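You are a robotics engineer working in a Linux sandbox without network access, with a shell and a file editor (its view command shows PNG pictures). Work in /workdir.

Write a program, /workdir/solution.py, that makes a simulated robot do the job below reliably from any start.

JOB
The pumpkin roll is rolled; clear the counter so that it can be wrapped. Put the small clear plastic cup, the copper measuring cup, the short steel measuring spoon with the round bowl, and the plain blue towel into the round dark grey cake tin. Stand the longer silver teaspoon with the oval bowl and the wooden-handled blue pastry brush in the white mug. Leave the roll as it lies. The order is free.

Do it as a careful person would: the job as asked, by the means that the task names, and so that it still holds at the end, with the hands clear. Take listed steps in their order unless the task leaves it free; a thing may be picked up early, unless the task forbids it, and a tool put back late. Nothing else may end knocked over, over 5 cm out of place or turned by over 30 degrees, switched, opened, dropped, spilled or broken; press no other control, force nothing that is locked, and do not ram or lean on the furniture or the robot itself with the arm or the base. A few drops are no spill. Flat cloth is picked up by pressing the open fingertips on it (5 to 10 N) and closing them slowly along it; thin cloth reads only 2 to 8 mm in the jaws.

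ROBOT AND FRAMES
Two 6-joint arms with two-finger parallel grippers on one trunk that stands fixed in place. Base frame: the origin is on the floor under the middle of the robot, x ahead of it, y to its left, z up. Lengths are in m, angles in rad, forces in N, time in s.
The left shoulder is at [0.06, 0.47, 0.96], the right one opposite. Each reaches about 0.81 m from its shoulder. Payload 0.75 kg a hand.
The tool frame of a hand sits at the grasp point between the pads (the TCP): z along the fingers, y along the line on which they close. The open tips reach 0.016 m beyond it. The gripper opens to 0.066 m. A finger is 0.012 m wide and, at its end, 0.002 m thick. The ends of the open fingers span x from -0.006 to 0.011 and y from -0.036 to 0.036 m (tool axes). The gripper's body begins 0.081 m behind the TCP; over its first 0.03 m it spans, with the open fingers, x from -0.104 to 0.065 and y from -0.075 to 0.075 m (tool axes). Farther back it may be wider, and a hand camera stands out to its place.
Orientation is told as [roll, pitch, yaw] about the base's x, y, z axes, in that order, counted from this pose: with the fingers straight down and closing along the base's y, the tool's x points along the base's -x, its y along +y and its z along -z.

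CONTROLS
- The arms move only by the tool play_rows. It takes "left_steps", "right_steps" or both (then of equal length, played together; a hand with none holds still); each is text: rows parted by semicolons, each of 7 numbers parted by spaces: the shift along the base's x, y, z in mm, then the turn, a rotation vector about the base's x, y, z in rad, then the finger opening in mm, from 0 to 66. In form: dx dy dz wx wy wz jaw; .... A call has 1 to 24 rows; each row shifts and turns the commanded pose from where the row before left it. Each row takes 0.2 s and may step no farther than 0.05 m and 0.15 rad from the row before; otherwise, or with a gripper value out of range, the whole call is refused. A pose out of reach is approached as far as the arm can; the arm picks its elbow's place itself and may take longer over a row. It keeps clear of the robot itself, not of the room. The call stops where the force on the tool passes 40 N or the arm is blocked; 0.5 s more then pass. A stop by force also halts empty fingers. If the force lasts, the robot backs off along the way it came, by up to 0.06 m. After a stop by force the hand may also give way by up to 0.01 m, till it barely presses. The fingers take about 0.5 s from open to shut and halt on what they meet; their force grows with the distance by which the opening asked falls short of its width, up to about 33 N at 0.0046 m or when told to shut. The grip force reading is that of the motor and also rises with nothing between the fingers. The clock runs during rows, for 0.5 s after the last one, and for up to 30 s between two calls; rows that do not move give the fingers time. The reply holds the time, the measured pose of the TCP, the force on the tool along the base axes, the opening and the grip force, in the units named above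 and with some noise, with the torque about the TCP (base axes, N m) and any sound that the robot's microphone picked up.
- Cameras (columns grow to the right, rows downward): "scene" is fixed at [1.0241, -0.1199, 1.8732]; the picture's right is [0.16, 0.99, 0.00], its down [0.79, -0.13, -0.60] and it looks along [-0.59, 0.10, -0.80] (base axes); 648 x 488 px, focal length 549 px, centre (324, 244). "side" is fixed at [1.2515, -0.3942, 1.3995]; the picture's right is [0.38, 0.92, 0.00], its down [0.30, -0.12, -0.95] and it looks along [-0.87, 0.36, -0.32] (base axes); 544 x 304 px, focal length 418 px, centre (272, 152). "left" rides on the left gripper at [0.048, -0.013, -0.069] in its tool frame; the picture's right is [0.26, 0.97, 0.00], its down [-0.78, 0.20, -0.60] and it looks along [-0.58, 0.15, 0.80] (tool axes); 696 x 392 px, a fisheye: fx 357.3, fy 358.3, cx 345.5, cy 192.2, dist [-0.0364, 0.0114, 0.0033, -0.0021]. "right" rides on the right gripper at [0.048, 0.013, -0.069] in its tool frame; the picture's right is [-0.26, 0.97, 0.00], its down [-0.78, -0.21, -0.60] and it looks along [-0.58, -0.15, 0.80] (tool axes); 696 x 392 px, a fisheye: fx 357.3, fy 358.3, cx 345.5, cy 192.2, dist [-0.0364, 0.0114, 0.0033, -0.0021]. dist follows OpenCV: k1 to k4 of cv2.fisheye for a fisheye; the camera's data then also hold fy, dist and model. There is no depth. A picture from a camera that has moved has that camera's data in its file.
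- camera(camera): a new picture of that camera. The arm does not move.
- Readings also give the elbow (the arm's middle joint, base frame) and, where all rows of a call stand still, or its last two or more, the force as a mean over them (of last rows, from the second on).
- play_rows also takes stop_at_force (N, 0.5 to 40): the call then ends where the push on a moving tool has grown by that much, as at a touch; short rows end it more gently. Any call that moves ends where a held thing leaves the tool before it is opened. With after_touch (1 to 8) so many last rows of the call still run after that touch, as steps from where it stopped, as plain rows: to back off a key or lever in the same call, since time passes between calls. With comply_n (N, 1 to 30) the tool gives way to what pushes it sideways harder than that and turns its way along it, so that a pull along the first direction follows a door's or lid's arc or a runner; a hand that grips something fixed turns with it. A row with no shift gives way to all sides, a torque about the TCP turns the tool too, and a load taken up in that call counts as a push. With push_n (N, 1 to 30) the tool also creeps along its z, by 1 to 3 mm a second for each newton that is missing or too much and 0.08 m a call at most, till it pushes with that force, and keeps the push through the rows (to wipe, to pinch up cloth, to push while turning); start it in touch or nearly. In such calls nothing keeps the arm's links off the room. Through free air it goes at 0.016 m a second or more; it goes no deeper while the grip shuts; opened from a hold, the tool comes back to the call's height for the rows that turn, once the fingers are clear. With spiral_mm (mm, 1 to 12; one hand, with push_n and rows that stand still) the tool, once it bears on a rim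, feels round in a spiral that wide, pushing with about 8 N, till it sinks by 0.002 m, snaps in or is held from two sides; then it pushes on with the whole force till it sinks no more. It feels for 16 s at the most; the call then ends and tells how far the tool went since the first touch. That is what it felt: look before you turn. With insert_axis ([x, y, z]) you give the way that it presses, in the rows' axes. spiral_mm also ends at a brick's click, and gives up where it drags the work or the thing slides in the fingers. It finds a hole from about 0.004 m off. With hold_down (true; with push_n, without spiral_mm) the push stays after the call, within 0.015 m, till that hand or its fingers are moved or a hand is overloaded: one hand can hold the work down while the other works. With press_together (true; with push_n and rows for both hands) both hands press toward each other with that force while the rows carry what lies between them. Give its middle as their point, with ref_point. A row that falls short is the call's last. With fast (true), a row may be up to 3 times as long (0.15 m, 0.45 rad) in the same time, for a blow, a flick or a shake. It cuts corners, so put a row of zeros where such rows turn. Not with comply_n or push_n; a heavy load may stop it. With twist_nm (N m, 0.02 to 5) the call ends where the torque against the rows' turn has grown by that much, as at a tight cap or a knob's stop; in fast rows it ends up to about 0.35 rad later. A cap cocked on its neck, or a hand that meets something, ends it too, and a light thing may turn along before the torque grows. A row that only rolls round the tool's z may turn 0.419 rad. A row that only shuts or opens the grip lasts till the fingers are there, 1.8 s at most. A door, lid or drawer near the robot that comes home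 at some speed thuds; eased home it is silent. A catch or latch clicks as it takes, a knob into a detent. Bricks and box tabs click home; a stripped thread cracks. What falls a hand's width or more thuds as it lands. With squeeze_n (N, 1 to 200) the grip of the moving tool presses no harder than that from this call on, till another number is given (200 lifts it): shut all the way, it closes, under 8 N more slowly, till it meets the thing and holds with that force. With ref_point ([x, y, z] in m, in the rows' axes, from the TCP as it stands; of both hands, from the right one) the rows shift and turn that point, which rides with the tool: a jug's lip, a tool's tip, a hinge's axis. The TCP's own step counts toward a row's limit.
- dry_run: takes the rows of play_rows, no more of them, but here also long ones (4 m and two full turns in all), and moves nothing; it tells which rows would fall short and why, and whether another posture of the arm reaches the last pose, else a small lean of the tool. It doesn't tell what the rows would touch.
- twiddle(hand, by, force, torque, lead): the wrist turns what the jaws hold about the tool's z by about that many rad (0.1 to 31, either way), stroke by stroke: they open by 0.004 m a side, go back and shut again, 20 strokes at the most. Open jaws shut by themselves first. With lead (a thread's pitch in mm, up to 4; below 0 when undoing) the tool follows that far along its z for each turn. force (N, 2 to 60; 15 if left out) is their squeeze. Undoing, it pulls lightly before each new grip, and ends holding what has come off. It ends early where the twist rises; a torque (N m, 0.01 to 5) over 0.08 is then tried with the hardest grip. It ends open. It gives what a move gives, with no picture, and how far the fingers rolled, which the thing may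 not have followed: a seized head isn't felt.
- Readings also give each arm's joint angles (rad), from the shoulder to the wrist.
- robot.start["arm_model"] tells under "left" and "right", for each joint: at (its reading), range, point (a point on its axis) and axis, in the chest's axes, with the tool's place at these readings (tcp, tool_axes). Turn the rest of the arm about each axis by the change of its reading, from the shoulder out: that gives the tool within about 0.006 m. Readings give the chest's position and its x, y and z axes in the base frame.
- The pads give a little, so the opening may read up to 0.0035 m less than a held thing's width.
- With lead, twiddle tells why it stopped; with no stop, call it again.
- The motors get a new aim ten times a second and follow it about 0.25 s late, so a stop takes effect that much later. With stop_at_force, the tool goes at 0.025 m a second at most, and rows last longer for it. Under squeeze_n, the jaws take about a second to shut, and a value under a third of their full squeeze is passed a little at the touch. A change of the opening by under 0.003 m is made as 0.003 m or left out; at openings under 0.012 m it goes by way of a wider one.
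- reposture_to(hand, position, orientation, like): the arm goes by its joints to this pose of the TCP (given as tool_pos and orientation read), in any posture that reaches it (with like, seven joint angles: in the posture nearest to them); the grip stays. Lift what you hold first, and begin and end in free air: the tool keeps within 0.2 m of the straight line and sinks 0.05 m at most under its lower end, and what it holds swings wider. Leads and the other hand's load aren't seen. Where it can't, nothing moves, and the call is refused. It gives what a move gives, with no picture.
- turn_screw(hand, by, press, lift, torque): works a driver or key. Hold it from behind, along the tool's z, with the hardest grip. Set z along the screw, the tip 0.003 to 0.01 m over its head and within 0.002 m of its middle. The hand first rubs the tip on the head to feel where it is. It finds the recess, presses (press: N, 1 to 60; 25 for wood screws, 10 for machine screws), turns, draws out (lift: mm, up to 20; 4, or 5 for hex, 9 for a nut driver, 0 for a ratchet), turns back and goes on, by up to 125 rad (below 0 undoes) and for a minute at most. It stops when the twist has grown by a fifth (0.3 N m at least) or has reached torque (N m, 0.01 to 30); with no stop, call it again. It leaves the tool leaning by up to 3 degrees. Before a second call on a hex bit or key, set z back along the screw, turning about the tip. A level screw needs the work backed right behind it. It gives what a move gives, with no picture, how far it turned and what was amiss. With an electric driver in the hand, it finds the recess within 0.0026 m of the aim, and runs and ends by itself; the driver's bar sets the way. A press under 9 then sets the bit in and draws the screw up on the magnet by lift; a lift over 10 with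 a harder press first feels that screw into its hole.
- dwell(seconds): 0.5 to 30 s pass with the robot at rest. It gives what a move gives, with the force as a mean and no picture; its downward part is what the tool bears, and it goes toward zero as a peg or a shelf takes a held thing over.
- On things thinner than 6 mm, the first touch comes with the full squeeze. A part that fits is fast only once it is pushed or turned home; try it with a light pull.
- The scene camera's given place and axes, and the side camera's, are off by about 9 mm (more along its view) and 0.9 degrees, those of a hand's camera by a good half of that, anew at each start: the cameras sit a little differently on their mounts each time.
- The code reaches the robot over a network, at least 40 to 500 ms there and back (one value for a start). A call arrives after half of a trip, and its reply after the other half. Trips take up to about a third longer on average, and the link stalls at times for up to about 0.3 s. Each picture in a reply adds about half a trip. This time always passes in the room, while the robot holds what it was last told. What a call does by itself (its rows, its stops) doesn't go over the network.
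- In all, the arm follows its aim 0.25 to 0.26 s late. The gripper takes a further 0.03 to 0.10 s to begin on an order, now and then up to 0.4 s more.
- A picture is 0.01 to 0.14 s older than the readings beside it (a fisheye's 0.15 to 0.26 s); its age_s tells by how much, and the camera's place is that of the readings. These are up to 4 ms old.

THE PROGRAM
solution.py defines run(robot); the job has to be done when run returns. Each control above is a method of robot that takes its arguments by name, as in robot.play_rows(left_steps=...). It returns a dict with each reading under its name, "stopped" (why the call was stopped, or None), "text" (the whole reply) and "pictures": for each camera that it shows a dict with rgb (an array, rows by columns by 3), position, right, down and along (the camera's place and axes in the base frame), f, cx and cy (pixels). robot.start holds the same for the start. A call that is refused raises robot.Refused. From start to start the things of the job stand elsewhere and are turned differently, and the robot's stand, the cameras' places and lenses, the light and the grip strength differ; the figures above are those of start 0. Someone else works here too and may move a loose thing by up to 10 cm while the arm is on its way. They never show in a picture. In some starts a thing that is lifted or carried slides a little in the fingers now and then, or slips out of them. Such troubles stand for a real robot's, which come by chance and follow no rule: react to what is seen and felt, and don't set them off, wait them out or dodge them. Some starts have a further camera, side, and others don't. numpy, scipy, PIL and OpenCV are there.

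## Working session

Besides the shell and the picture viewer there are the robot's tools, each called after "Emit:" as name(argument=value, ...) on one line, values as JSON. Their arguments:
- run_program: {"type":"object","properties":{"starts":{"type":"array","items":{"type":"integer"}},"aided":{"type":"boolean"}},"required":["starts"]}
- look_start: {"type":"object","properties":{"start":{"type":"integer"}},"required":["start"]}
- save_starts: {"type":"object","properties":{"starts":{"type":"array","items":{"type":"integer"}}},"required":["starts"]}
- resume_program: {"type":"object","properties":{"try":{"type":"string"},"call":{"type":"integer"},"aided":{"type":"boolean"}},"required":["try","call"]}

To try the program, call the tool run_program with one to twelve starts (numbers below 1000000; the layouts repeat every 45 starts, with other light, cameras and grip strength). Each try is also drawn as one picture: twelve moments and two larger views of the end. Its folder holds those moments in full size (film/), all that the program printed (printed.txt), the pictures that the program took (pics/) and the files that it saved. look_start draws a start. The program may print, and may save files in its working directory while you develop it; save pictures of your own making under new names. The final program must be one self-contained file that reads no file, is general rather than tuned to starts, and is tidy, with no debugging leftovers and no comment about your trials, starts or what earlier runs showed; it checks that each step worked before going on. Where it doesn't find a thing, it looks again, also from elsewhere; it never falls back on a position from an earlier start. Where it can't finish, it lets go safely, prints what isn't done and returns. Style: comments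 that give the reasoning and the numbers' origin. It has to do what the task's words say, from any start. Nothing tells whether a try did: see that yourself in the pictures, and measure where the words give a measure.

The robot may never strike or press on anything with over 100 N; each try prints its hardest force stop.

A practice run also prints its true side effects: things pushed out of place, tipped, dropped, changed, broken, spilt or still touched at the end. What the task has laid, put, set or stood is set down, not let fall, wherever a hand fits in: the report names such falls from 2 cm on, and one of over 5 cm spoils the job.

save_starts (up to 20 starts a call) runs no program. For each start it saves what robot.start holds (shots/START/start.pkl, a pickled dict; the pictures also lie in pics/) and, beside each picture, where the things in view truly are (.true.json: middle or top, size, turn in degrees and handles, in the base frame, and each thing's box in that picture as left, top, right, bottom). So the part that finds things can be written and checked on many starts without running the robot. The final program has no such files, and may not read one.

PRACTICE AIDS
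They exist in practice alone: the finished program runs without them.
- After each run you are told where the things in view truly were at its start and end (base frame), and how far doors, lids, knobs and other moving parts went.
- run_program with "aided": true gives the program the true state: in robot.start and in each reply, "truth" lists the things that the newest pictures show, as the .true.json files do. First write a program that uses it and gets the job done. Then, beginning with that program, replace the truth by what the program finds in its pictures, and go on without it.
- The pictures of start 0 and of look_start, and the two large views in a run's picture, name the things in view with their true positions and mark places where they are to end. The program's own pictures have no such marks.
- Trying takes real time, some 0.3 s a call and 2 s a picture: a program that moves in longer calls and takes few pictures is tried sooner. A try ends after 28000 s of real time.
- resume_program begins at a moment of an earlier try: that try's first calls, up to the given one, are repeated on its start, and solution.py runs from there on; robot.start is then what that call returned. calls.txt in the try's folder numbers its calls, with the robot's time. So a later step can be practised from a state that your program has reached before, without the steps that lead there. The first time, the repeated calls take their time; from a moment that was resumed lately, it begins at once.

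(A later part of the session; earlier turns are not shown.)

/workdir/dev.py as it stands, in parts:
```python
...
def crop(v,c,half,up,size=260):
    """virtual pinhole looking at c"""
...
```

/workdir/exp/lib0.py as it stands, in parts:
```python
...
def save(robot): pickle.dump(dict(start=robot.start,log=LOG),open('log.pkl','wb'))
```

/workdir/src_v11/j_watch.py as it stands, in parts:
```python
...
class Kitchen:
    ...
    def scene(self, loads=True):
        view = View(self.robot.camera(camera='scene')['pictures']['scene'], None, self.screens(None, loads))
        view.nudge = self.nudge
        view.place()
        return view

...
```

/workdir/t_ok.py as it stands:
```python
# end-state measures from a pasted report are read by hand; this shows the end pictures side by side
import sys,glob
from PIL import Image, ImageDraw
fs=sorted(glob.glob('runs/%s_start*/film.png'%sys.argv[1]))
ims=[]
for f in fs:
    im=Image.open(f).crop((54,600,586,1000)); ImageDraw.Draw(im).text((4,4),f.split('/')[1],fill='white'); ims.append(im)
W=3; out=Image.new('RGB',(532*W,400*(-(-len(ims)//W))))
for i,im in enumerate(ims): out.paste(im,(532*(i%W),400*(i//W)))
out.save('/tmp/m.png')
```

View /tmp/m.png

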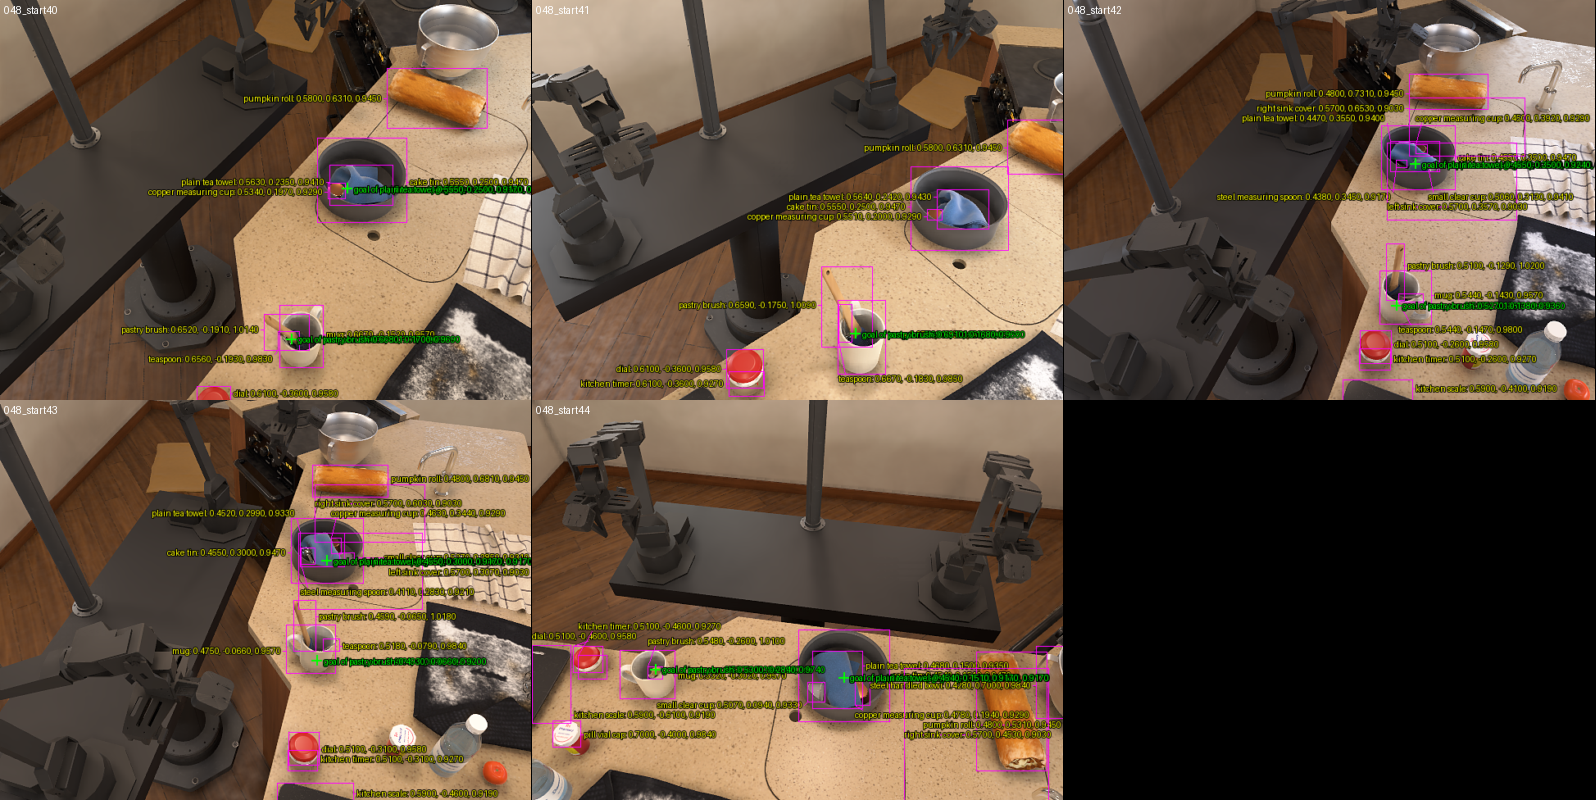

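Emit:
run_program(starts=[315,316,317,318,319,320,321,322,323,324])

```text
start 315: the program ran to its end; ended at 632 s after 317 calls; force stops 0; side effects: none; picture: runs/054_start315/film.png
truly, at the start (base frame, m): small clear cup middle [0.595, 0.117, 0.936], turned 132.0 degrees; cake tin middle [0.505, 0.3, 0.947], turned 90.0 degrees; copper measuring cup middle [0.618, 0.079, 0.925], turned 78.0 degrees; steel measuring spoon middle [0.5, 0.134, 0.917], turned 90.0 degrees; plain tea towel middle [0.519, 0.51, 0.912], its own corners [[0.621, 0.429, 0.91], [0.622, 0.435, 0.912], [0.614, 0.433, 0.914], [0.612, 0.431, 0.916]], 26% lying open; teaspoon middle [0.4, 0.08, 0.917], turned -180.0 degrees; mug middle [0.61, -0.032, 0.957], turned -171.0 degrees; pastry brush middle [0.43, 0.01, 0.916], turned 180.0 degrees; dial middle [0.56, -0.31, 0.958], turned to 0.0 degrees (shut 0.0, open 355.0); kitchen timer middle [0.56, -0.31, 0.927], turned 100.0 degrees; stand mixer speed dial middle [0.625, -0.667, 1.198], turned to 0.0 degrees (shut 0.0, open 120.0); kitchen scale middle [0.64, -0.46, 0.919], turned 90.0 degrees; left sink cover middle [0.62, 0.307, 0.903], turned 90.0 degrees
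truly, at the end (base frame, m): small clear cup middle [0.529, 0.25, 0.939], turned 51.0 degrees; cake tin middle [0.505, 0.3, 0.947], turned 90.0 degrees; copper measuring cup middle [0.501, 0.346, 0.929], turned -149.0 degrees; steel measuring spoon middle [0.481, 0.285, 0.917], turned 30.0 degrees; plain tea towel middle [0.5, 0.301, 0.942], its own corners [[0.489, 0.328, 0.915], [0.49, 0.321, 0.915], [0.486, 0.313, 0.915], [0.473, 0.312, 0.915]], 10% lying open; teaspoon middle [0.627, -0.048, 0.979], turned 130.0 degrees; mug middle [0.61, -0.032, 0.957], turned -171.0 degrees; pastry brush middle [0.606, -0.051, 1.011], turned 53.0 degrees; dial middle [0.56, -0.31, 0.958], turned to 0.0 degrees (shut 0.0, open 355.0); kitchen timer middle [0.56, -0.31, 0.927], turned 100.0 degrees; pumpkin roll middle [0.53, 0.681, 0.945]; stand mixer speed dial middle [0.625, -0.667, 1.198], turned to 0.0 degrees (shut 0.0, open 120.0); kitchen scale middle [0.64, -0.46, 0.919], turned 90.0 degrees; left sink cover middle [0.62, 0.307, 0.903], turned 90.0 degrees
truly, parts that move: dial turns from 0 (shut) to 355 (open) degrees: 0 at the start, 0 to 0 on the way, 0 at the end; stand mixer speed dial turns from 0 (shut) to 120 (open) degrees: 0 at the start, 0 to 0 on the way, 0 at the end; kitchen scale tare button slides from 0 (shut) to 2 (open) mm: -0 at the start, -0 to -0 on the way, -0 at the end; tap lever turns from 0 (shut) to 55 (open) degrees: 0 at the start, 0 to 0 on the way, 0 at the end
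the left arm stopped: stopped in row 5 (left hand): the held thing left the tool; the commanded pose is now the measured one
The counter is cleared.

start 316: the program ran to its end; ended at 676 s after 347 calls; force stops 0; side effects: none; picture: runs/054_start316/film.png
truly, at the start (base frame, m): small clear cup middle [0.595, 0.117, 0.936], turned 132.0 degrees; cake tin middle [0.505, 0.3, 0.947], turned 90.0 degrees; copper measuring cup middle [0.618, 0.079, 0.925], turned 78.0 degrees; steel measuring spoon middle [0.5, 0.134, 0.917], turned 90.0 degrees; plain tea towel middle [0.519, 0.51, 0.912], its own corners [[0.621, 0.429, 0.91], [0.622, 0.435, 0.912], [0.614, 0.433, 0.914], [0.612, 0.431, 0.916]], 26% lying open; teaspoon middle [0.4, 0.08, 0.917], turned -180.0 degrees; mug middle [0.612, -0.159, 0.957], turned 15.0 degrees; pastry brush middle [0.43, 0.01, 0.916], turned 180.0 degrees; dial middle [0.56, -0.31, 0.958], turned to 0.0 degrees (shut 0.0, open 355.0); kitchen timer middle [0.56, -0.31, 0.927], turned 100.0 degrees; stand mixer speed dial middle [0.625, -0.667, 1.198], turned to 0.0 degrees (shut 0.0, open 120.0); kitchen scale middle [0.64, -0.46, 0.919], turned 90.0 degrees
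truly, at the end (base frame, m): small clear cup middle [0.567, 0.302, 0.931], turned 145.0 degrees; cake tin middle [0.505, 0.3, 0.947], turned 90.0 degrees; copper measuring cup middle [0.484, 0.255, 0.929], turned -12.0 degrees; steel measuring spoon middle [0.5, 0.342, 0.917], turned 5.0 degrees; plain tea towel middle [0.511, 0.294, 0.941], its own corners [[0.515, 0.382, 0.915], [0.476, 0.342, 0.92], [0.478, 0.352, 0.924], [0.476, 0.343, 0.929]], 11% lying open; teaspoon middle [0.623, -0.159, 0.985], turned 172.0 degrees; mug middle [0.612, -0.159, 0.957], turned 15.0 degrees; pastry brush middle [0.562, -0.174, 1.014], turned 14.0 degrees; dial middle [0.56, -0.31, 0.958], turned to 0.0 degrees (shut 0.0, open 355.0); kitchen timer middle [0.56, -0.31, 0.927], turned 100.0 degrees; pumpkin roll middle [0.53, 0.681, 0.945]; stand mixer speed dial middle [0.625, -0.667, 1.198], turned to 0.0 degrees (shut 0.0, open 120.0); left sink cover middle [0.62, 0.307, 0.903], turned 90.0 degrees; kitchen scale middle [0.64, -0.46, 0.919], turned 90.0 degrees
truly, parts that move: dial turns from 0 (shut) to 355 (open) degrees: 0 at the start, 0 to 0 on the way, 0 at the end; stand mixer speed dial turns from 0 (shut) to 120 (open) degrees: 0 at the start, 0 to 0 on the way, 0 at the end; kitchen scale tare button slides from 0 (shut) to 2 (open) mm: -0 at the start, -0 to -0 on the way, -0 at the end
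the left arm stopped: stopped in row 5 (left hand): the held thing left the tool; the commanded pose is now the measured one
The counter is cleared.

start 317: the program ran to its end; ended at 780 s after 350 calls; force stops 0; side effects: none; picture: runs/054_start317/film.png
truly, at the start (base frame, m): small clear cup middle [0.645, 0.117, 0.936], turned 132.0 degrees; cake tin middle [0.555, 0.3, 0.947], turned 90.0 degrees; copper measuring cup middle [0.668, 0.079, 0.925], turned 78.0 degrees; steel measuring spoon middle [0.55, 0.134, 0.917], turned 90.0 degrees; plain tea towel middle [0.569, 0.51, 0.912], its own corners [[0.671, 0.429, 0.91], [0.672, 0.435, 0.912], [0.664, 0.433, 0.914], [0.662, 0.431, 0.916]], 26% lying open; teaspoon middle [0.45, 0.08, 0.917], turned -180.0 degrees; mug middle [0.636, -0.091, 0.957], turned -65.0 degrees; pastry brush middle [0.48, 0.01, 0.916], turned 180.0 degrees; dial middle [0.61, -0.31, 0.958], turned to 0.0 degrees (shut 0.0, open 355.0); kitchen timer middle [0.61, -0.31, 0.927], turned 100.0 degrees; stand mixer speed dial middle [0.675, -0.667, 1.198], turned to 0.0 degrees (shut 0.0, open 120.0)
truly, at the end (base frame, m): small clear cup middle [0.618, 0.271, 0.938], turned 169.0 degrees; cake tin middle [0.555, 0.3, 0.947], turned 90.0 degrees; copper measuring cup middle [0.553, 0.347, 0.929], turned 178.0 degrees; steel measuring spoon middle [0.518, 0.3, 0.921], turned 125.0 degrees; plain tea towel middle [0.565, 0.292, 0.94], its own corners [[0.62, 0.255, 0.917], [0.639, 0.254, 0.921], [0.636, 0.249, 0.928], [0.627, 0.239, 0.931]], 14% lying open; teaspoon middle [0.606, -0.092, 0.984], turned 37.0 degrees; mug middle [0.636, -0.091, 0.957], turned -65.0 degrees; pastry brush middle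 [0.597, -0.083, 1.007], turned 17.0 degrees; dial middle [0.61, -0.31, 0.958], turned to 0.0 degrees (shut 0.0, open 355.0); kitchen timer middle [0.61, -0.31, 0.927], turned 100.0 degrees; pumpkin roll middle [0.58, 0.681, 0.945]
truly, parts that move: dial turns from 0 (shut) to 355 (open) degrees: 0 at the start, 0 to 0 on the way, 0 at the end; stand mixer speed dial turns from 0 (shut) to 120 (open) degrees: 0 at the start, 0 to 0 on the way, 0 at the end; kitchen scale tare button slides from 0 (shut) to 2 (open) mm: -0 at the start, -0 to -0 on the way, -0 at the end; tap lever turns from 0 (shut) to 55 (open) degrees: 0 at the start, 0 to 0 on the way, 0 at the end
the left arm stopped: stopped in row 7 (left hand): the held thing left the tool; the commanded pose is now the measured one
The counter is cleared.

start 318: the program ran to its end; ended at 635 s after 337 calls; force stops 0; side effects: none; picture: runs/054_start318/film.png
truly, at the start (base frame, m): small clear cup middle [0.545, 0.117, 0.936], turned 132.0 degrees; cake tin middle [0.455, 0.3, 0.947], turned 90.0 degrees; copper measuring cup middle [0.568, 0.079, 0.925], turned 78.0 degrees; steel measuring spoon middle [0.45, 0.134, 0.917], turned 90.0 degrees; plain tea towel middle [0.469, 0.51, 0.912], its own corners [[0.571, 0.429, 0.91], [0.572, 0.435, 0.912], [0.564, 0.433, 0.914], [0.562, 0.431, 0.916]], 26% lying open; teaspoon middle [0.359, 0.113, 0.917], turned -112.0 degrees; mug middle [0.572, -0.135, 0.957], turned -143.0 degrees; pastry brush middle [0.38, 0.01, 0.916], turned 180.0 degrees; dial middle [0.51, -0.31, 0.958], turned to 0.0 degrees (shut 0.0, open 355.0); stand mixer speed dial middle [0.575, -0.667, 1.198], turned to 0.0 degrees (shut 0.0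, open 120.0); kitchen timer middle [0.51, -0.31, 0.927], turned 100.0 degrees; kitchen scale middle [0.59, -0.46, 0.919], turned 90.0 degrees; left sink cover middle [0.57, 0.307, 0.903], turned 90.0 degrees; stand mixer head middle [0.649, -0.74, 1.196], turned to -0.0 degrees (shut 0.0, open 50.0); kitchen scale tare button middle [0.676, -0.405, 0.929], slid to -0.0 (shut 0.0, open 0.002)
truly, at the end (base frame, m): small clear cup middle [0.513, 0.254, 0.934], turned 176.0 degrees; cake tin middle [0.455, 0.3, 0.947], turned 90.0 degrees; copper measuring cup middle [0.464, 0.342, 0.929], turned -169.0 degrees; steel measuring spoon middle [0.434, 0.297, 0.917], turned 0.0 degrees; plain tea towel middle [0.456, 0.304, 0.937], its own corners [[0.481, 0.238, 0.915], [0.489, 0.247, 0.916], [0.481, 0.253, 0.919], [0.483, 0.25, 0.92]], 14% lying open; teaspoon middle [0.613, -0.121, 0.985], turned 164.0 degrees; mug middle [0.572, -0.135, 0.957], turned -143.0 degrees; pastry brush middle [0.563, -0.149, 1.018], turned 50.0 degrees; dial middle [0.51, -0.31, 0.958], turned to 0.0 degrees (shut 0.0, open 355.0); kitchen timer middle [0.51, -0.31, 0.927], turned 100.0 degrees; stand mixer speed dial middle [0.575, -0.667, 1.198], turned to 0.0 degrees (shut 0.0, open 120.0); pumpkin roll middle [0.48, 0.681, 0.945]; kitchen scale middle [0.59, -0.46, 0.919], turned 90.0 degrees; left sink cover middle [0.57, 0.307, 0.903], turned 90.0 degrees; right sink cover middle [0.57, 0.603, 0.903], turned 90.0 degrees
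truly, parts that move: dial turns from 0 (shut) to 355 (open) degrees: 0 at the start, 0 to 0 on the way, 0 at the end; stand mixer speed dial turns from 0 (shut) to 120 (open) degrees: 0 at the start, 0 to 0 on the way, 0 at the end; stand mixer head turns from 0 (shut) to 50 (open) degrees: -0 at the start, -0 to -0 on the way, -0 at the end; kitchen scale tare button slides from 0 (shut) to 2 (open) mm: -0 at the start, -0 to -0 on the way, -0 at the end
The counter is cleared.

start 319: the program ran to its end; ended at 536 s after 276 calls; force stops 0; side effects: none; picture: runs/054_start319/film.png
truly, at the start (base frame, m): small clear cup middle [0.545, 0.167, 0.936], turned 132.0 degrees; cake tin middle [0.455, 0.35, 0.947], turned 90.0 degrees; copper measuring cup middle [0.568, 0.129, 0.925], turned 78.0 degrees; steel measuring spoon middle [0.45, 0.184, 0.917], turned 90.0 degrees; plain tea towel middle [0.469, 0.56, 0.912], its own corners [[0.571, 0.479, 0.91], [0.572, 0.485, 0.912], [0.564, 0.483, 0.914], [0.562, 0.481, 0.916]], 26% lying open; teaspoon middle [0.35, 0.13, 0.917], turned -180.0 degrees; mug middle [0.578, -0.095, 0.957], turned -95.0 degrees; pastry brush middle [0.435, 0.028, 0.916], turned -15.0 degrees; stand mixer speed dial middle [0.575, -0.617, 1.198], turned to 0.0 degrees (shut 0.0, open 120.0); dial middle [0.51, -0.26, 0.958], turned to 0.0 degrees (shut 0.0, open 355.0); kitchen timer middle [0.51, -0.26, 0.927], turned 100.0 degrees; kitchen scale middle [0.59, -0.41, 0.919], turned 90.0 degrees; stand mixer head middle [0.649, -0.69, 1.196], turned to -0.0 degrees (shut 0.0, open 50.0); stand mixer middle [0.66, -0.69, 1.022], turned 90.0 degrees; left sink cover middle [0.57, 0.357, 0.903], turned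 90.0 degrees
truly, at the end (base frame, m): small clear cup middle [0.527, 0.344, 0.933], turned -157.0 degrees; cake tin middle [0.455, 0.35, 0.947], turned 90.0 degrees; copper measuring cup middle [0.454, 0.3, 0.929], turned 22.0 degrees; steel measuring spoon middle [0.464, 0.379, 0.921], turned 73.0 degrees; plain tea towel middle [0.459, 0.341, 0.945], its own corners [[0.472, 0.382, 0.923], [0.455, 0.359, 0.92], [0.458, 0.361, 0.924], [0.452, 0.379, 0.926]], 12% lying open; teaspoon middle [0.573, -0.097, 0.981], turned 98.0 degrees; mug middle [0.578, -0.095, 0.957], turned -95.0 degrees; pastry brush middle [0.553, -0.092, 1.01], turned 38.0 degrees; dial middle [0.51, -0.26, 0.958], turned to 0.0 degrees (shut 0.0, open 355.0); kitchen timer middle [0.51, -0.26, 0.927], turned 100.0 degrees; stand mixer speed dial middle [0.575, -0.617, 1.198], turned to 0.0 degrees (shut 0.0, open 120.0); left sink cover middle [0.57, 0.357, 0.903], turned 90.0 degrees; kitchen scale middle [0.59, -0.41, 0.919], turned 90.0 degrees; pumpkin roll middle [0.48, 0.731, 0.945]; right sink cover middle [0.57, 0.653, 0.903], turned 90.0 degrees
truly, parts that move: stand mixer speed dial turns from 0 (shut) to 120 (open) degrees: 0 at the start, 0 to 0 on the way, 0 at the end; dial turns from 0 (shut) to 355 (open) degrees: 0 at the start, 0 to 0 on the way, 0 at the end; stand mixer head turns from 0 (shut) to 50 (open) degrees: -0 at the start, -0 to -0 on the way, -0 at the end; kitchen scale tare button slides from 0 (shut) to 2 (open) mm: -0 at the start, -0 to -0 on the way, -0 at the end
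The counter is cleared.

start 320: the program ran to its end; ended at 631 s after 316 calls; force stops 0; side effects: none; picture: runs/054_start320/film.png
truly, at the start (base frame, m): small clear cup middle [0.545, 0.067, 0.936], turned 132.0 degrees; cake tin middle [0.455, 0.25, 0.947], turned 90.0 degrees; copper measuring cup middle [0.568, 0.029, 0.925], turned 78.0 degrees; steel measuring spoon middle [0.45, 0.084, 0.917], turned 90.0 degrees; plain tea towel middle [0.469, 0.46, 0.912], its own corners [[0.571, 0.379, 0.91], [0.572, 0.385, 0.912], [0.564, 0.383, 0.914], [0.562, 0.381, 0.916]], 26% lying open; teaspoon middle [0.353, 0.056, 0.917], turned 41.0 degrees; mug middle [0.555, -0.172, 0.957], turned -9.0 degrees; pastry brush middle [0.38, -0.04, 0.916], turned 180.0 degrees; dial middle [0.51, -0.36, 0.958], turned to 0.0 degrees (shut 0.0, open 355.0); kitchen timer middle [0.51, -0.36, 0.927], turned 100.0 degrees; stand mixer speed dial middle [0.575, -0.717, 1.198], turned to 0.0 degrees (shut 0.0, open 120.0); kitchen scale middle [0.59, -0.51, 0.919], turned 90.0 degrees; kitchen scale tare button middle [0.676, -0.455, 0.929], slid to -0.0 (shut 0.0, open 0.002); left sink cover middle [0.57, 0.257, 0.903], turned 90.0 degrees
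truly, at the end (base frame, m): small clear cup middle [0.531, 0.234, 0.937], turned -158.0 degrees; cake tin middle [0.455, 0.25, 0.947], turned 90.0 degrees; copper measuring cup middle [0.474, 0.292, 0.929], turned -177.0 degrees; steel measuring spoon middle [0.432, 0.216, 0.917], turned -124.0 degrees; plain tea towel middle [0.45, 0.255, 0.935], its own corners [[0.507, 0.193, 0.914], [0.51, 0.2, 0.917], [0.507, 0.196, 0.919], [0.499, 0.195, 0.921]], 15% lying open; teaspoon middle [0.564, -0.163, 0.984], turned -167.0 degrees; mug middle [0.555, -0.172, 0.957], turned -9.0 degrees; pastry brush middle [0.567, -0.175, 1.007], turned 170.0 degrees; dial middle [0.51, -0.36, 0.958], turned to 0.0 degrees (shut 0.0, open 355.0); kitchen timer middle [0.51, -0.36, 0.927], turned 100.0 degrees; pumpkin roll middle [0.48, 0.631, 0.945]; right sink cover middle [0.57, 0.553, 0.903], turned 90.0 degrees; kitchen scale middle [0.59, -0.51, 0.919], turned 90.0 degrees; left sink cover middle [0.57, 0.257, 0.903], turned 90.0 degrees; stand mixer speed dial middle [0.575, -0.717, 1.198], turned to 0.0 degrees (shut 0.0, open 120.0)
truly, parts that move: dial turns from 0 (shut) to 355 (open) degrees: 0 at the start, 0 to 0 on the way, 0 at the end; stand mixer speed dial turns from 0 (shut) to 120 (open) degrees: 0 at the start, 0 to 0 on the way, 0 at the end; kitchen scale tare button slides from 0 (shut) to 2 (open) mm: -0 at the start, -0 to -0 on the way, -0 at the end
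the left arm stopped: stopped in row 5 (left hand): the held thing left the tool; the commanded pose is now the measured one
the left arm stopped: stopped in row 16 (left hand): the held thing left the tool; the commanded pose is now the measured one
The counter is cleared.

start 321: the program ran to its end; ended at 904 s after 425 calls; force stops 0; side effects: none; picture: runs/054_start321/film.png
truly, at the start (base frame, m): small clear cup middle [0.595, 0.017, 0.936], turned 132.0 degrees; cake tin middle [0.505, 0.2, 0.947], turned 90.0 degrees; copper measuring cup middle [0.618, -0.021, 0.925], turned 78.0 degrees; steel measuring spoon middle [0.5, 0.034, 0.917], turned 90.0 degrees; plain tea towel middle [0.519, 0.41, 0.912], its own corners [[0.621, 0.329, 0.91], [0.622, 0.335, 0.912], [0.614, 0.333, 0.914], [0.612, 0.331, 0.916]], 26% lying open; teaspoon middle [0.44, -0.041, 0.917], turned -177.0 degrees; mug middle [0.654, -0.218, 0.957], turned -66.0 degrees; pastry brush middle [0.43, -0.09, 0.916], turned 180.0 degrees; pumpkin roll middle [0.53, 0.581, 0.945]; steel handled bowl middle [0.478, 0.75, 0.984], turned -110.0 degrees; dial middle [0.56, -0.41, 0.958], turned to 0.0 degrees (shut 0.0, open 355.0); kitchen timer middle [0.56, -0.41, 0.927], turned 100.0 degrees; right sink cover middle [0.62, 0.503, 0.903], turned 90.0 degrees
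truly, at the end (base frame, m): small clear cup middle [0.572, 0.172, 0.938], turned 170.0 degrees; cake tin middle [0.505, 0.2, 0.947], turned 90.0 degrees; copper measuring cup middle [0.483, 0.154, 0.929], turned 9.0 degrees; steel measuring spoon middle [0.509, 0.218, 0.917], turned -38.0 degrees; plain tea towel middle [0.51, 0.192, 0.94], its own corners [[0.55, 0.153, 0.924], [0.591, 0.161, 0.949], [0.589, 0.16, 0.967], [0.583, 0.155, 0.969]], 13% lying open; teaspoon middle [0.666, -0.191, 0.981], turned -141.0 degrees; mug middle [0.654, -0.218, 0.957], turned -66.0 degrees; pastry brush middle [0.667, -0.179, 1.01], turned -142.0 degrees; dial middle [0.56, -0.41, 0.958], turned to 0.0 degrees (shut 0.0, open 355.0); pumpkin roll middle [0.53, 0.581, 0.945]; kitchen timer middle [0.56, -0.41, 0.927], turned 100.0 degrees; right sink cover middle [0.62, 0.503, 0.903], turned 90.0 degrees; steel handled bowl middle [0.478, 0.75, 0.984], turned -110.0 degrees
truly, parts that move: dial turns from 0 (shut) to 355 (open) degrees: 0 at the start, 0 to 0 on the way, 0 at the end; kitchen scale tare button slides from 0 (shut) to 2 (open) mm: -0 at the start, -0 to -0 on the way, -0 at the end; oven dial turns from 0 (shut) to 240 (open) degrees: -0 at the start, -0 to -0 on the way, -0 at the end; tap lever turns from 0 (shut) to 55 (open) degrees: 0 at the start, 0 to 0 on the way, 0 at the end
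the copper cup slides in the fingers
the copper cup slides in the fingers
the left arm stopped: stopped in row 17 (left hand): the held thing left the tool; the commanded pose is now the measured one
the fingers did not get to the pastry brush
The counter is cleared.

start 322: the program ran to its end; ended at 634 s after 330 calls; force stops 0; side effects: none; picture: runs/054_start322/film.png
truly, at the start (base frame, m): small clear cup middle [0.545, 0.067, 0.936], turned 132.0 degrees; cake tin middle [0.455, 0.25, 0.947], turned 90.0 degrees; copper measuring cup middle [0.568, 0.029, 0.925], turned 78.0 degrees; steel measuring spoon middle [0.45, 0.084, 0.917], turned 90.0 degrees; plain tea towel middle [0.469, 0.46, 0.912], its own corners [[0.571, 0.379, 0.91], [0.572, 0.385, 0.912], [0.564, 0.383, 0.914], [0.562, 0.381, 0.916]], 26% lying open; teaspoon middle [0.35, 0.03, 0.917], turned -180.0 degrees; mug middle [0.509, -0.213, 0.957], turned 10.0 degrees; pastry brush middle [0.38, -0.04, 0.916], turned 180.0 degrees; dial middle [0.51, -0.36, 0.958], turned to 0.0 degrees (shut 0.0, open 355.0); kitchen timer middle [0.51, -0.36, 0.927], turned 100.0 degrees; kitchen scale middle [0.59, -0.51, 0.919], turned 90.0 degrees; kitchen scale tare button middle [0.676, -0.455, 0.929], slid to -0.0 (shut 0.0, open 0.002); left sink cover middle [0.57, 0.257, 0.903], turned 90.0 degrees
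truly, at the end (base frame, m): small clear cup middle [0.522, 0.218, 0.933], turned -172.0 degrees; cake tin middle [0.455, 0.25, 0.947], turned 90.0 degrees; copper measuring cup middle [0.432, 0.204, 0.929], turned -10.0 degrees; steel measuring spoon middle [0.483, 0.269, 0.921], turned 27.0 degrees; plain tea towel middle [0.463, 0.253, 0.936], its own corners [[0.54, 0.262, 0.914], [0.533, 0.268, 0.915], [0.529, 0.279, 0.914], [0.531, 0.286, 0.916]], 11% lying open; teaspoon middle [0.518, -0.208, 0.985], turned -156.0 degrees; mug middle [0.509, -0.213, 0.957], turned 10.0 degrees; pastry brush middle [0.522, -0.221, 1.007], turned 172.0 degrees; dial middle [0.51, -0.36, 0.958], turned to 0.0 degrees (shut 0.0, open 355.0); kitchen timer middle [0.51, -0.36, 0.927], turned 100.0 degrees; pumpkin roll middle [0.48, 0.631, 0.945]; right sink cover middle [0.57, 0.553, 0.903], turned 90.0 degrees; kitchen scale middle [0.59, -0.51, 0.919], turned 90.0 degrees; left sink cover middle [0.57, 0.257, 0.903], turned 90.0 degrees; stand mixer speed dial middle [0.575, -0.717, 1.198], turned to 0.0 degrees (shut 0.0, open 120.0)
truly, parts that move: dial turns from 0 (shut) to 355 (open) degrees: 0 at the start, 0 to 0 on the way, 0 at the end; kitchen scale tare button slides from 0 (shut) to 2 (open) mm: -0 at the start, -0 to -0 on the way, -0 at the end; stand mixer speed dial turns from 0 (shut) to 120 (open) degrees: 0 at the start, 0 to 0 on the way, 0 at the end
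the copper cup slides in the fingers
the left arm stopped: stopped in row 2 (left hand): the held thing left the tool; the commanded pose is now the measured one
The counter is cleared.

start 323: the program ran to its end; ended at 750 s after 331 calls; force stops 0; side effects: none; picture: runs/054_start323/film.png
truly, at the start (base frame, m): small clear cup middle [0.545, 0.117, 0.936], turned 132.0 degrees; cake tin middle [0.455, 0.3, 0.947], turned 90.0 degrees; copper measuring cup middle [0.568, 0.079, 0.925], turned 78.0 degrees; steel measuring spoon middle [0.45, 0.134, 0.917], turned 90.0 degrees; plain tea towel middle [0.469, 0.51, 0.912], its own corners [[0.571, 0.429, 0.91], [0.572, 0.435, 0.912], [0.564, 0.433, 0.914], [0.562, 0.431, 0.916]], 26% lying open; teaspoon middle [0.345, 0.086, 0.917], turned -34.0 degrees; mug middle [0.56, -0.154, 0.957], turned -139.0 degrees; pastry brush middle [0.47, -0.024, 0.916], turned 176.0 degrees; dial middle [0.51, -0.31, 0.958], turned to 0.0 degrees (shut 0.0, open 355.0); stand mixer speed dial middle [0.575, -0.667, 1.198], turned to 0.0 degrees (shut 0.0, open 120.0); kitchen timer middle [0.51, -0.31, 0.927], turned 100.0 degrees; kitchen scale middle [0.59, -0.46, 0.919], turned 90.0 degrees; stand mixer head middle [0.649, -0.74, 1.196], turned to -0.0 degrees (shut 0.0, open 50.0); kitchen scale tare button middle [0.676, -0.405, 0.929], slid to -0.0 (shut 0.0, open 0.002)
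truly, at the end (base frame, m): small clear cup middle [0.527, 0.273, 0.933], turned -155.0 degrees; cake tin middle [0.455, 0.3, 0.947], turned 90.0 degrees; copper measuring cup middle [0.436, 0.252, 0.929], turned 7.0 degrees; steel measuring spoon middle [0.465, 0.328, 0.921], turned 53.0 degrees; plain tea towel middle [0.459, 0.313, 0.938], its own corners [[0.54, 0.308, 0.915], [0.537, 0.314, 0.914], [0.532, 0.322, 0.914], [0.536, 0.334, 0.915]], 9% lying open; teaspoon middle [0.591, -0.124, 0.983], turned -140.0 degrees; mug middle [0.56, -0.154, 0.957], turned -139.0 degrees; pastry brush middle [0.594, -0.123, 1.012], turned -129.0 degrees; dial middle [0.51, -0.31, 0.958], turned to 0.0 degrees (shut 0.0, open 355.0); kitchen timer middle [0.51, -0.31, 0.927], turned 100.0 degrees; pumpkin roll middle [0.48, 0.681, 0.945]; kitchen scale middle [0.59, -0.46, 0.919], turned 90.0 degrees; left sink cover middle [0.57, 0.307, 0.903], turned 90.0 degrees; right sink cover middle [0.57, 0.603, 0.903], turned 90.0 degrees; kitchen scale tare button middle [0.676, -0.405, 0.929], slid to -0.0 (shut 0.0, open 0.002)
truly, parts that move: dial turns from 0 (shut) to 355 (open) degrees: 0 at the start, 0 to 0 on the way, 0 at the end; stand mixer speed dial turns from 0 (shut) to 120 (open) degrees: 0 at the start, 0 to 0 on the way, 0 at the end; stand mixer head turns from 0 (shut) to 50 (open) degrees: -0 at the start, -0 to -0 on the way, -0 at the end; kitchen scale tare button slides from 0 (shut) to 2 (open) mm: -0 at the start, -0 to -0 on the way, -0 at the end; tap lever turns from 0 (shut) to 55 (open) degrees: 0 at the start, 0 to 0 on the way, 0 at the end
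no longer in its place: pastry brush
The counter is cleared.

start 324: the program ran to its end; ended at 591 s after 314 calls; force stops 0; side effects: none; picture: runs/054_start324/film.png
truly, at the start (base frame, m): small clear cup middle [0.545, 0.067, 0.936], turned 132.0 degrees; cake tin middle [0.455, 0.25, 0.947], turned 90.0 degrees; copper measuring cup middle [0.568, 0.029, 0.925], turned 78.0 degrees; steel measuring spoon middle [0.45, 0.084, 0.917], turned 90.0 degrees; plain tea towel middle [0.469, 0.46, 0.912], its own corners [[0.571, 0.379, 0.91], [0.572, 0.385, 0.912], [0.564, 0.383, 0.914], [0.562, 0.381, 0.916]], 26% lying open; teaspoon middle [0.344, 0.056, 0.917], turned -37.0 degrees; mug middle [0.601, -0.149, 0.957], turned 9.0 degrees; pastry brush middle [0.38, -0.04, 0.916], turned 180.0 degrees; dial middle [0.51, -0.36, 0.958], turned to 0.0 degrees (shut 0.0, open 355.0); kitchen timer middle [0.51, -0.36, 0.927], turned 100.0 degrees; left sink cover middle [0.57, 0.257, 0.903], turned 90.0 degrees
truly, at the end (base frame, m): small clear cup middle [0.523, 0.22, 0.931], turned -167.0 degrees; cake tin middle [0.455, 0.25, 0.947], turned 90.0 degrees; copper measuring cup middle [0.432, 0.208, 0.929], turned -4.0 degrees; steel measuring spoon middle [0.46, 0.279, 0.917], turned -153.0 degrees; plain tea towel middle [0.456, 0.238, 0.936], its own corners [[0.476, 0.158, 0.915], [0.483, 0.168, 0.914], [0.522, 0.182, 0.914], [0.516, 0.178, 0.917]], 10% lying open; teaspoon middle [0.606, -0.135, 0.984], turned -144.0 degrees; mug middle [0.601, -0.149, 0.957], turned 9.0 degrees; pastry brush middle [0.614, -0.151, 1.007], turned -177.0 degrees; dial middle [0.51, -0.36, 0.958], turned to 0.0 degrees (shut 0.0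, open 355.0); kitchen timer middle [0.51, -0.36, 0.927], turned 100.0 degrees; pumpkin roll middle [0.48, 0.631, 0.945]; right sink cover middle [0.57, 0.553, 0.903], turned 90.0 degrees; kitchen scale middle [0.59, -0.51, 0.919], turned 90.0 degrees; left sink cover middle [0.57, 0.257, 0.903], turned 90.0 degrees; stand mixer speed dial middle [0.575, -0.717, 1.198], turned to 0.0 degrees (shut 0.0, open 120.0)
truly, parts that move: dial turns from 0 (shut) to 355 (open) degrees: 0 at the start, 0 to 0 on the way, 0 at the end; stand mixer speed dial turns from 0 (shut) to 120 (open) degrees: 0 at the start, 0 to 0 on the way, 0 at the end; kitchen scale tare button slides from 0 (shut) to 2 (open) mm: -0 at the start, -0 to -0 on the way, -0 at the end; tap lever turns from 0 (shut) to 55 (open) degrees: 0 at the start, 0 to 0 on the way, 0 at the end
no longer in its place: copper cup
The counter is cleared.
```

```bash
cd /workdir && ls runs/054_start315/film | head -20; python - <<'E'
import glob
from PIL import Image, ImageDraw
fs=sorted(glob.glob('/workdir/runs/054_start*'))
out=Image.new('RGB',(1600,1200))
for i,f in enumerate(fs):
    ps=sorted(glob.glob(f+'/pics/*scene.png'))
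    im=Image.open(ps[-1]); im=im.resize((400,301)); ImageDraw.Draw(im).text((4,4),f.split('/')[-1],fill='yellow')
    out.paste(im,(400*(i%4),301*(i//4)))
out.crop((0,0,1600,903)).save('/tmp/m2.png')
E
python t_ok.py 054
```

```text
00_0s.png
01_52s.png
02_90s.png
03_173s.png
04_215s.png
05_289s.png
06_360s.png
07_441s.png
08_493s.png
09_541s.png
10_581s.png
11_632s.png
```

View /tmp/m.png

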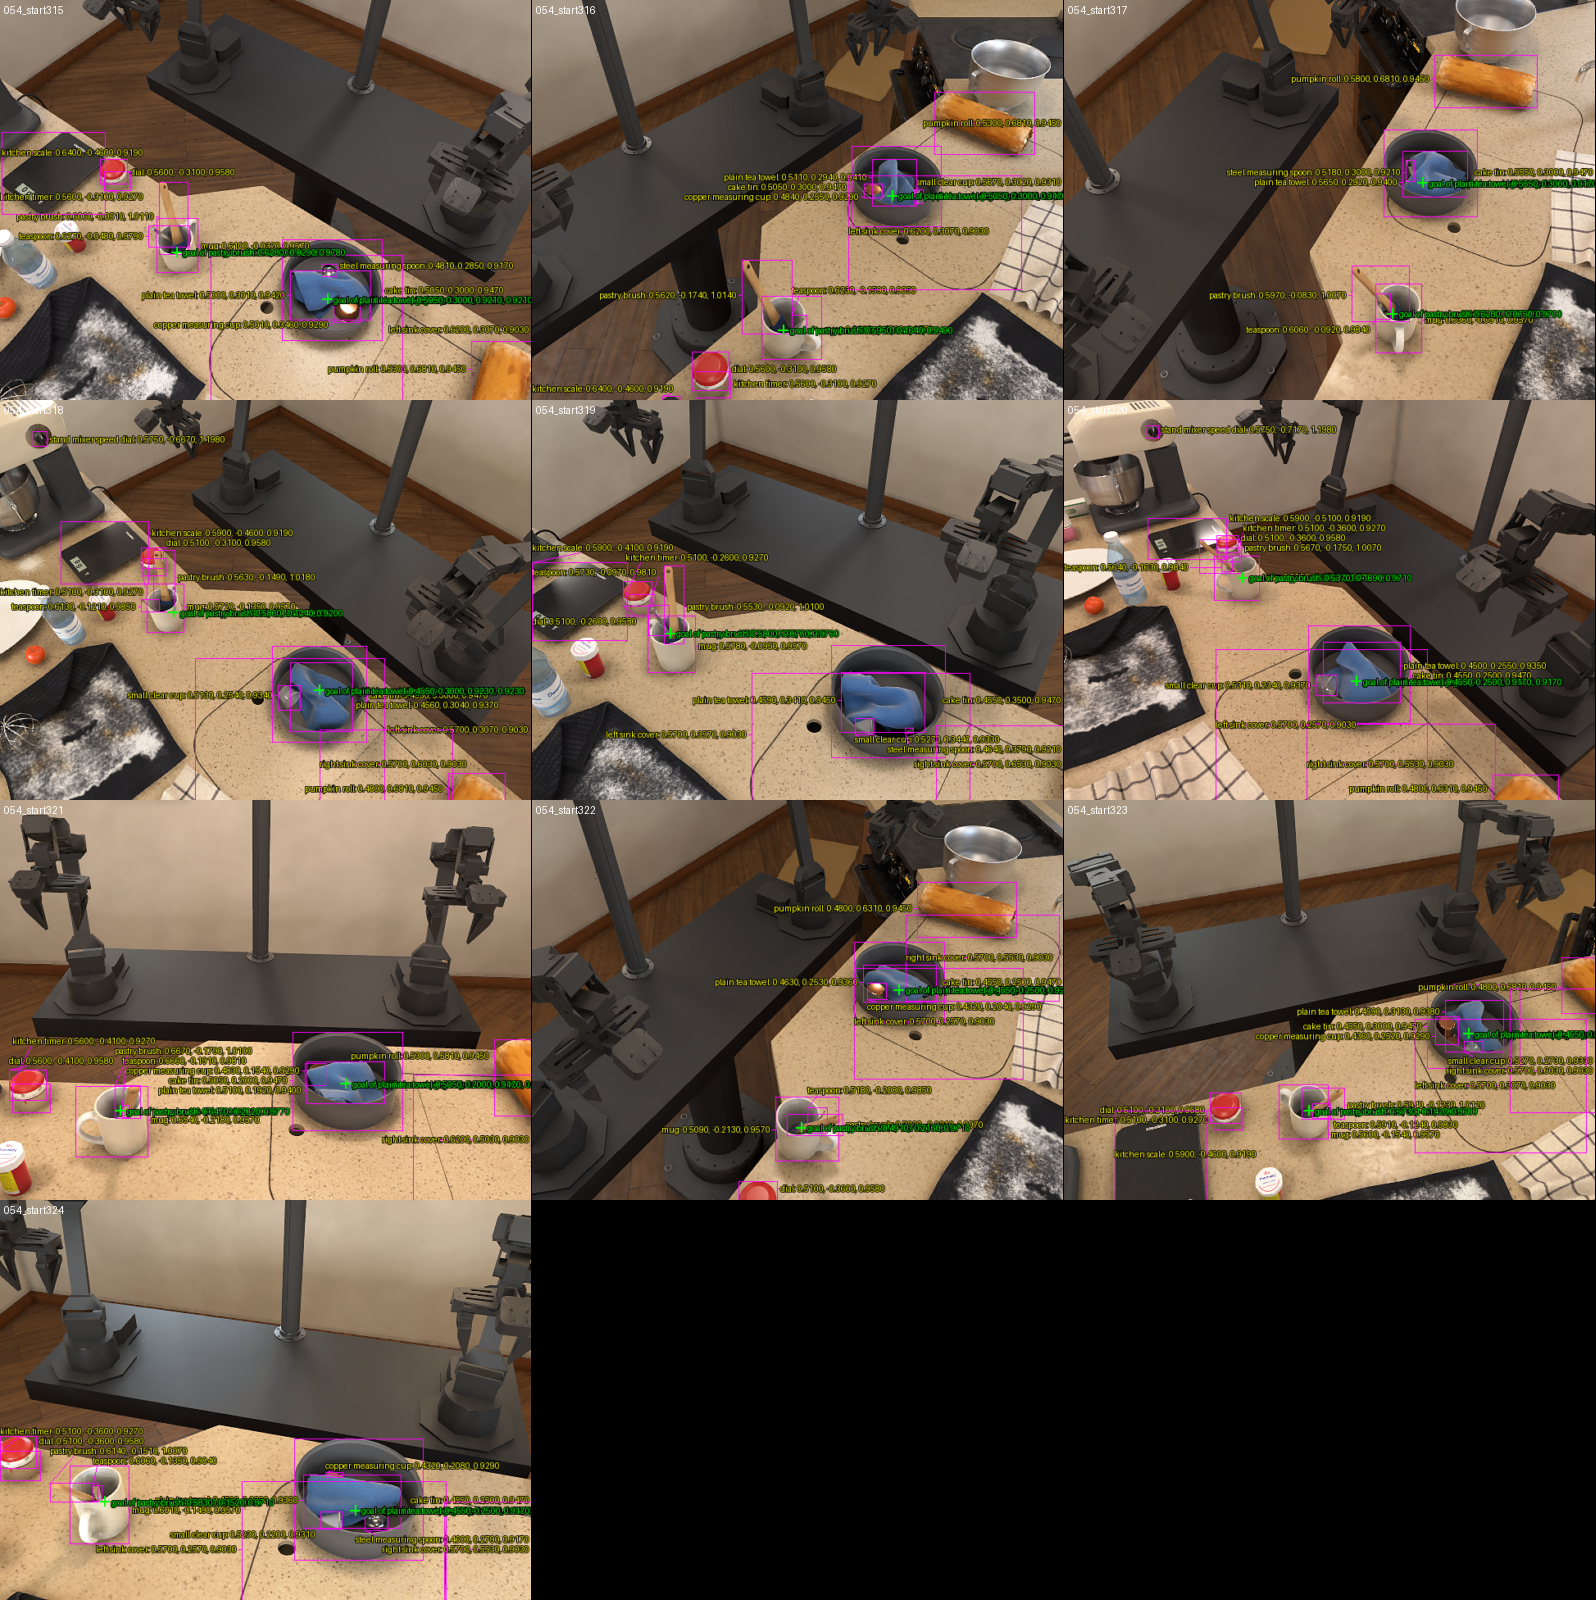

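```bash
cd /workdir && for s in 315 316 317 320 321 322; do echo == $s; awk '{print $1,$2,$4}' runs/054_start$s/calls.txt | awk 'BEGIN{p=0}{if($3=="camera")p++; if($3=="reposture_to" && $1>4) print $0, "pics", p}' | tr '\n' ';'; echo; done; ls runs/054_start315/pics | sed -n '15,22p'; sed -n 60,66p runs/054_start315/calls.txt
```

```text
== 315
134 263.0 reposture_to pics 36;300 602.0 reposture_to pics 85;
== 316
72 155.6 reposture_to pics 20;330 646.4 reposture_to pics 91;
== 317
170 385.6 reposture_to pics 46;333 746.1 reposture_to pics 91;
== 320
73 170.8 reposture_to pics 20;285 574.0 reposture_to pics 78;299 600.9 reposture_to pics 82;
== 321
177 375.4 reposture_to pics 46;408 873.5 reposture_to pics 113;
== 322
122 244.6 reposture_to pics 33;313 596.8 reposture_to pics 85;
020_left.json
020_left.png
024_left.json
024_left.png
028_left.json
028_left.png
032_left.json
032_left.png
60 141.3 s dwell
61 141.4 s camera
62 141.7 s camera
63 143.8 s play_rows
64 145.4 s play_rows
65 147.7 s play_rows
66 149.4 s play_rows
```

```bash
cd /workdir && python - <<'E'
import glob,re
from PIL import Image, ImageDraw
ev=[(315,36),(316,20),(317,46),(320,20),(320,78),(321,46),(322,33)]
out=Image.new('RGB',(1600,4*301))
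for i,(s,p) in enumerate(ev):
    fs=sorted(glob.glob('runs/054_start%d/pics/*_scene.png'%s))
    n=[int(f.split('/')[-1][:3]) for f in fs]
    a=[f for f,k in zip(fs,n) if k<=p][-1]; b=[f for f,k in zip(fs,n) if k>p][0]
    for j,f in enumerate((a,b)):
        im=Image.open(f).resize((400,301)); ImageDraw.Draw(im).text((4,4),f[9:],fill='yellow')
        out.paste(im,(400*((2*i+j)%4),301*((2*i+j)//4)))
out.save('/tmp/m.png')
E
ls runs/054_start315/pics | grep png | tr '\n' ' '
```

```text
000_left.png 000_right.png 000_scene.png 000_side.png 007_left.png 012_left.png 016_left.png 020_left.png 024_left.png 028_left.png 032_left.png 037_right.png 041_right.png 045_right.png 048_right.png 054_right.png 058_right.png 062_right.png 064_scene.png 068_left.png 071_left.png 072_scene.png 076_left.png 077_scene.png 086_scene.png 097_left.png 098_scene.png 101_left.png 105_left.png 106_scene.png 112_left.png 113_scene.png 123_scene.png 134_left.png 135_scene.png 138_left.png 141_left.png 142_scene.png 146_left.png 147_scene.png 158_scene.png 161_left.png 164_left.png 165_scene.png 169_left.png 170_scene.png 178_scene.png 188_left.png 189_scene.png 192_left.png 195_left.png 196_scene.png 200_left.png 201_scene.png 212_right.png 213_scene.png 216_right.png 217_scene.png 226_right.png 227_scene.png 231_left.png 234_left.png 235_scene.png 237_scene.png 238_scene.png 243_left.png 244_scene.png 252_scene.png 259_left.png 262_left.png 263_scene.png 269_right.png 270_scene.png 281_left.png 282_scene.png 285_left.png 286_scene.png 289_left.png 290_scene.png 299_left.png 300_scene.png 303_scene.png 306_right.png 309_right.png 310_scene.png 314_left.png 315_scene.png 319_left.png 320_scene.png 328_scene.png 339_left.png 340_scene.png 
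```

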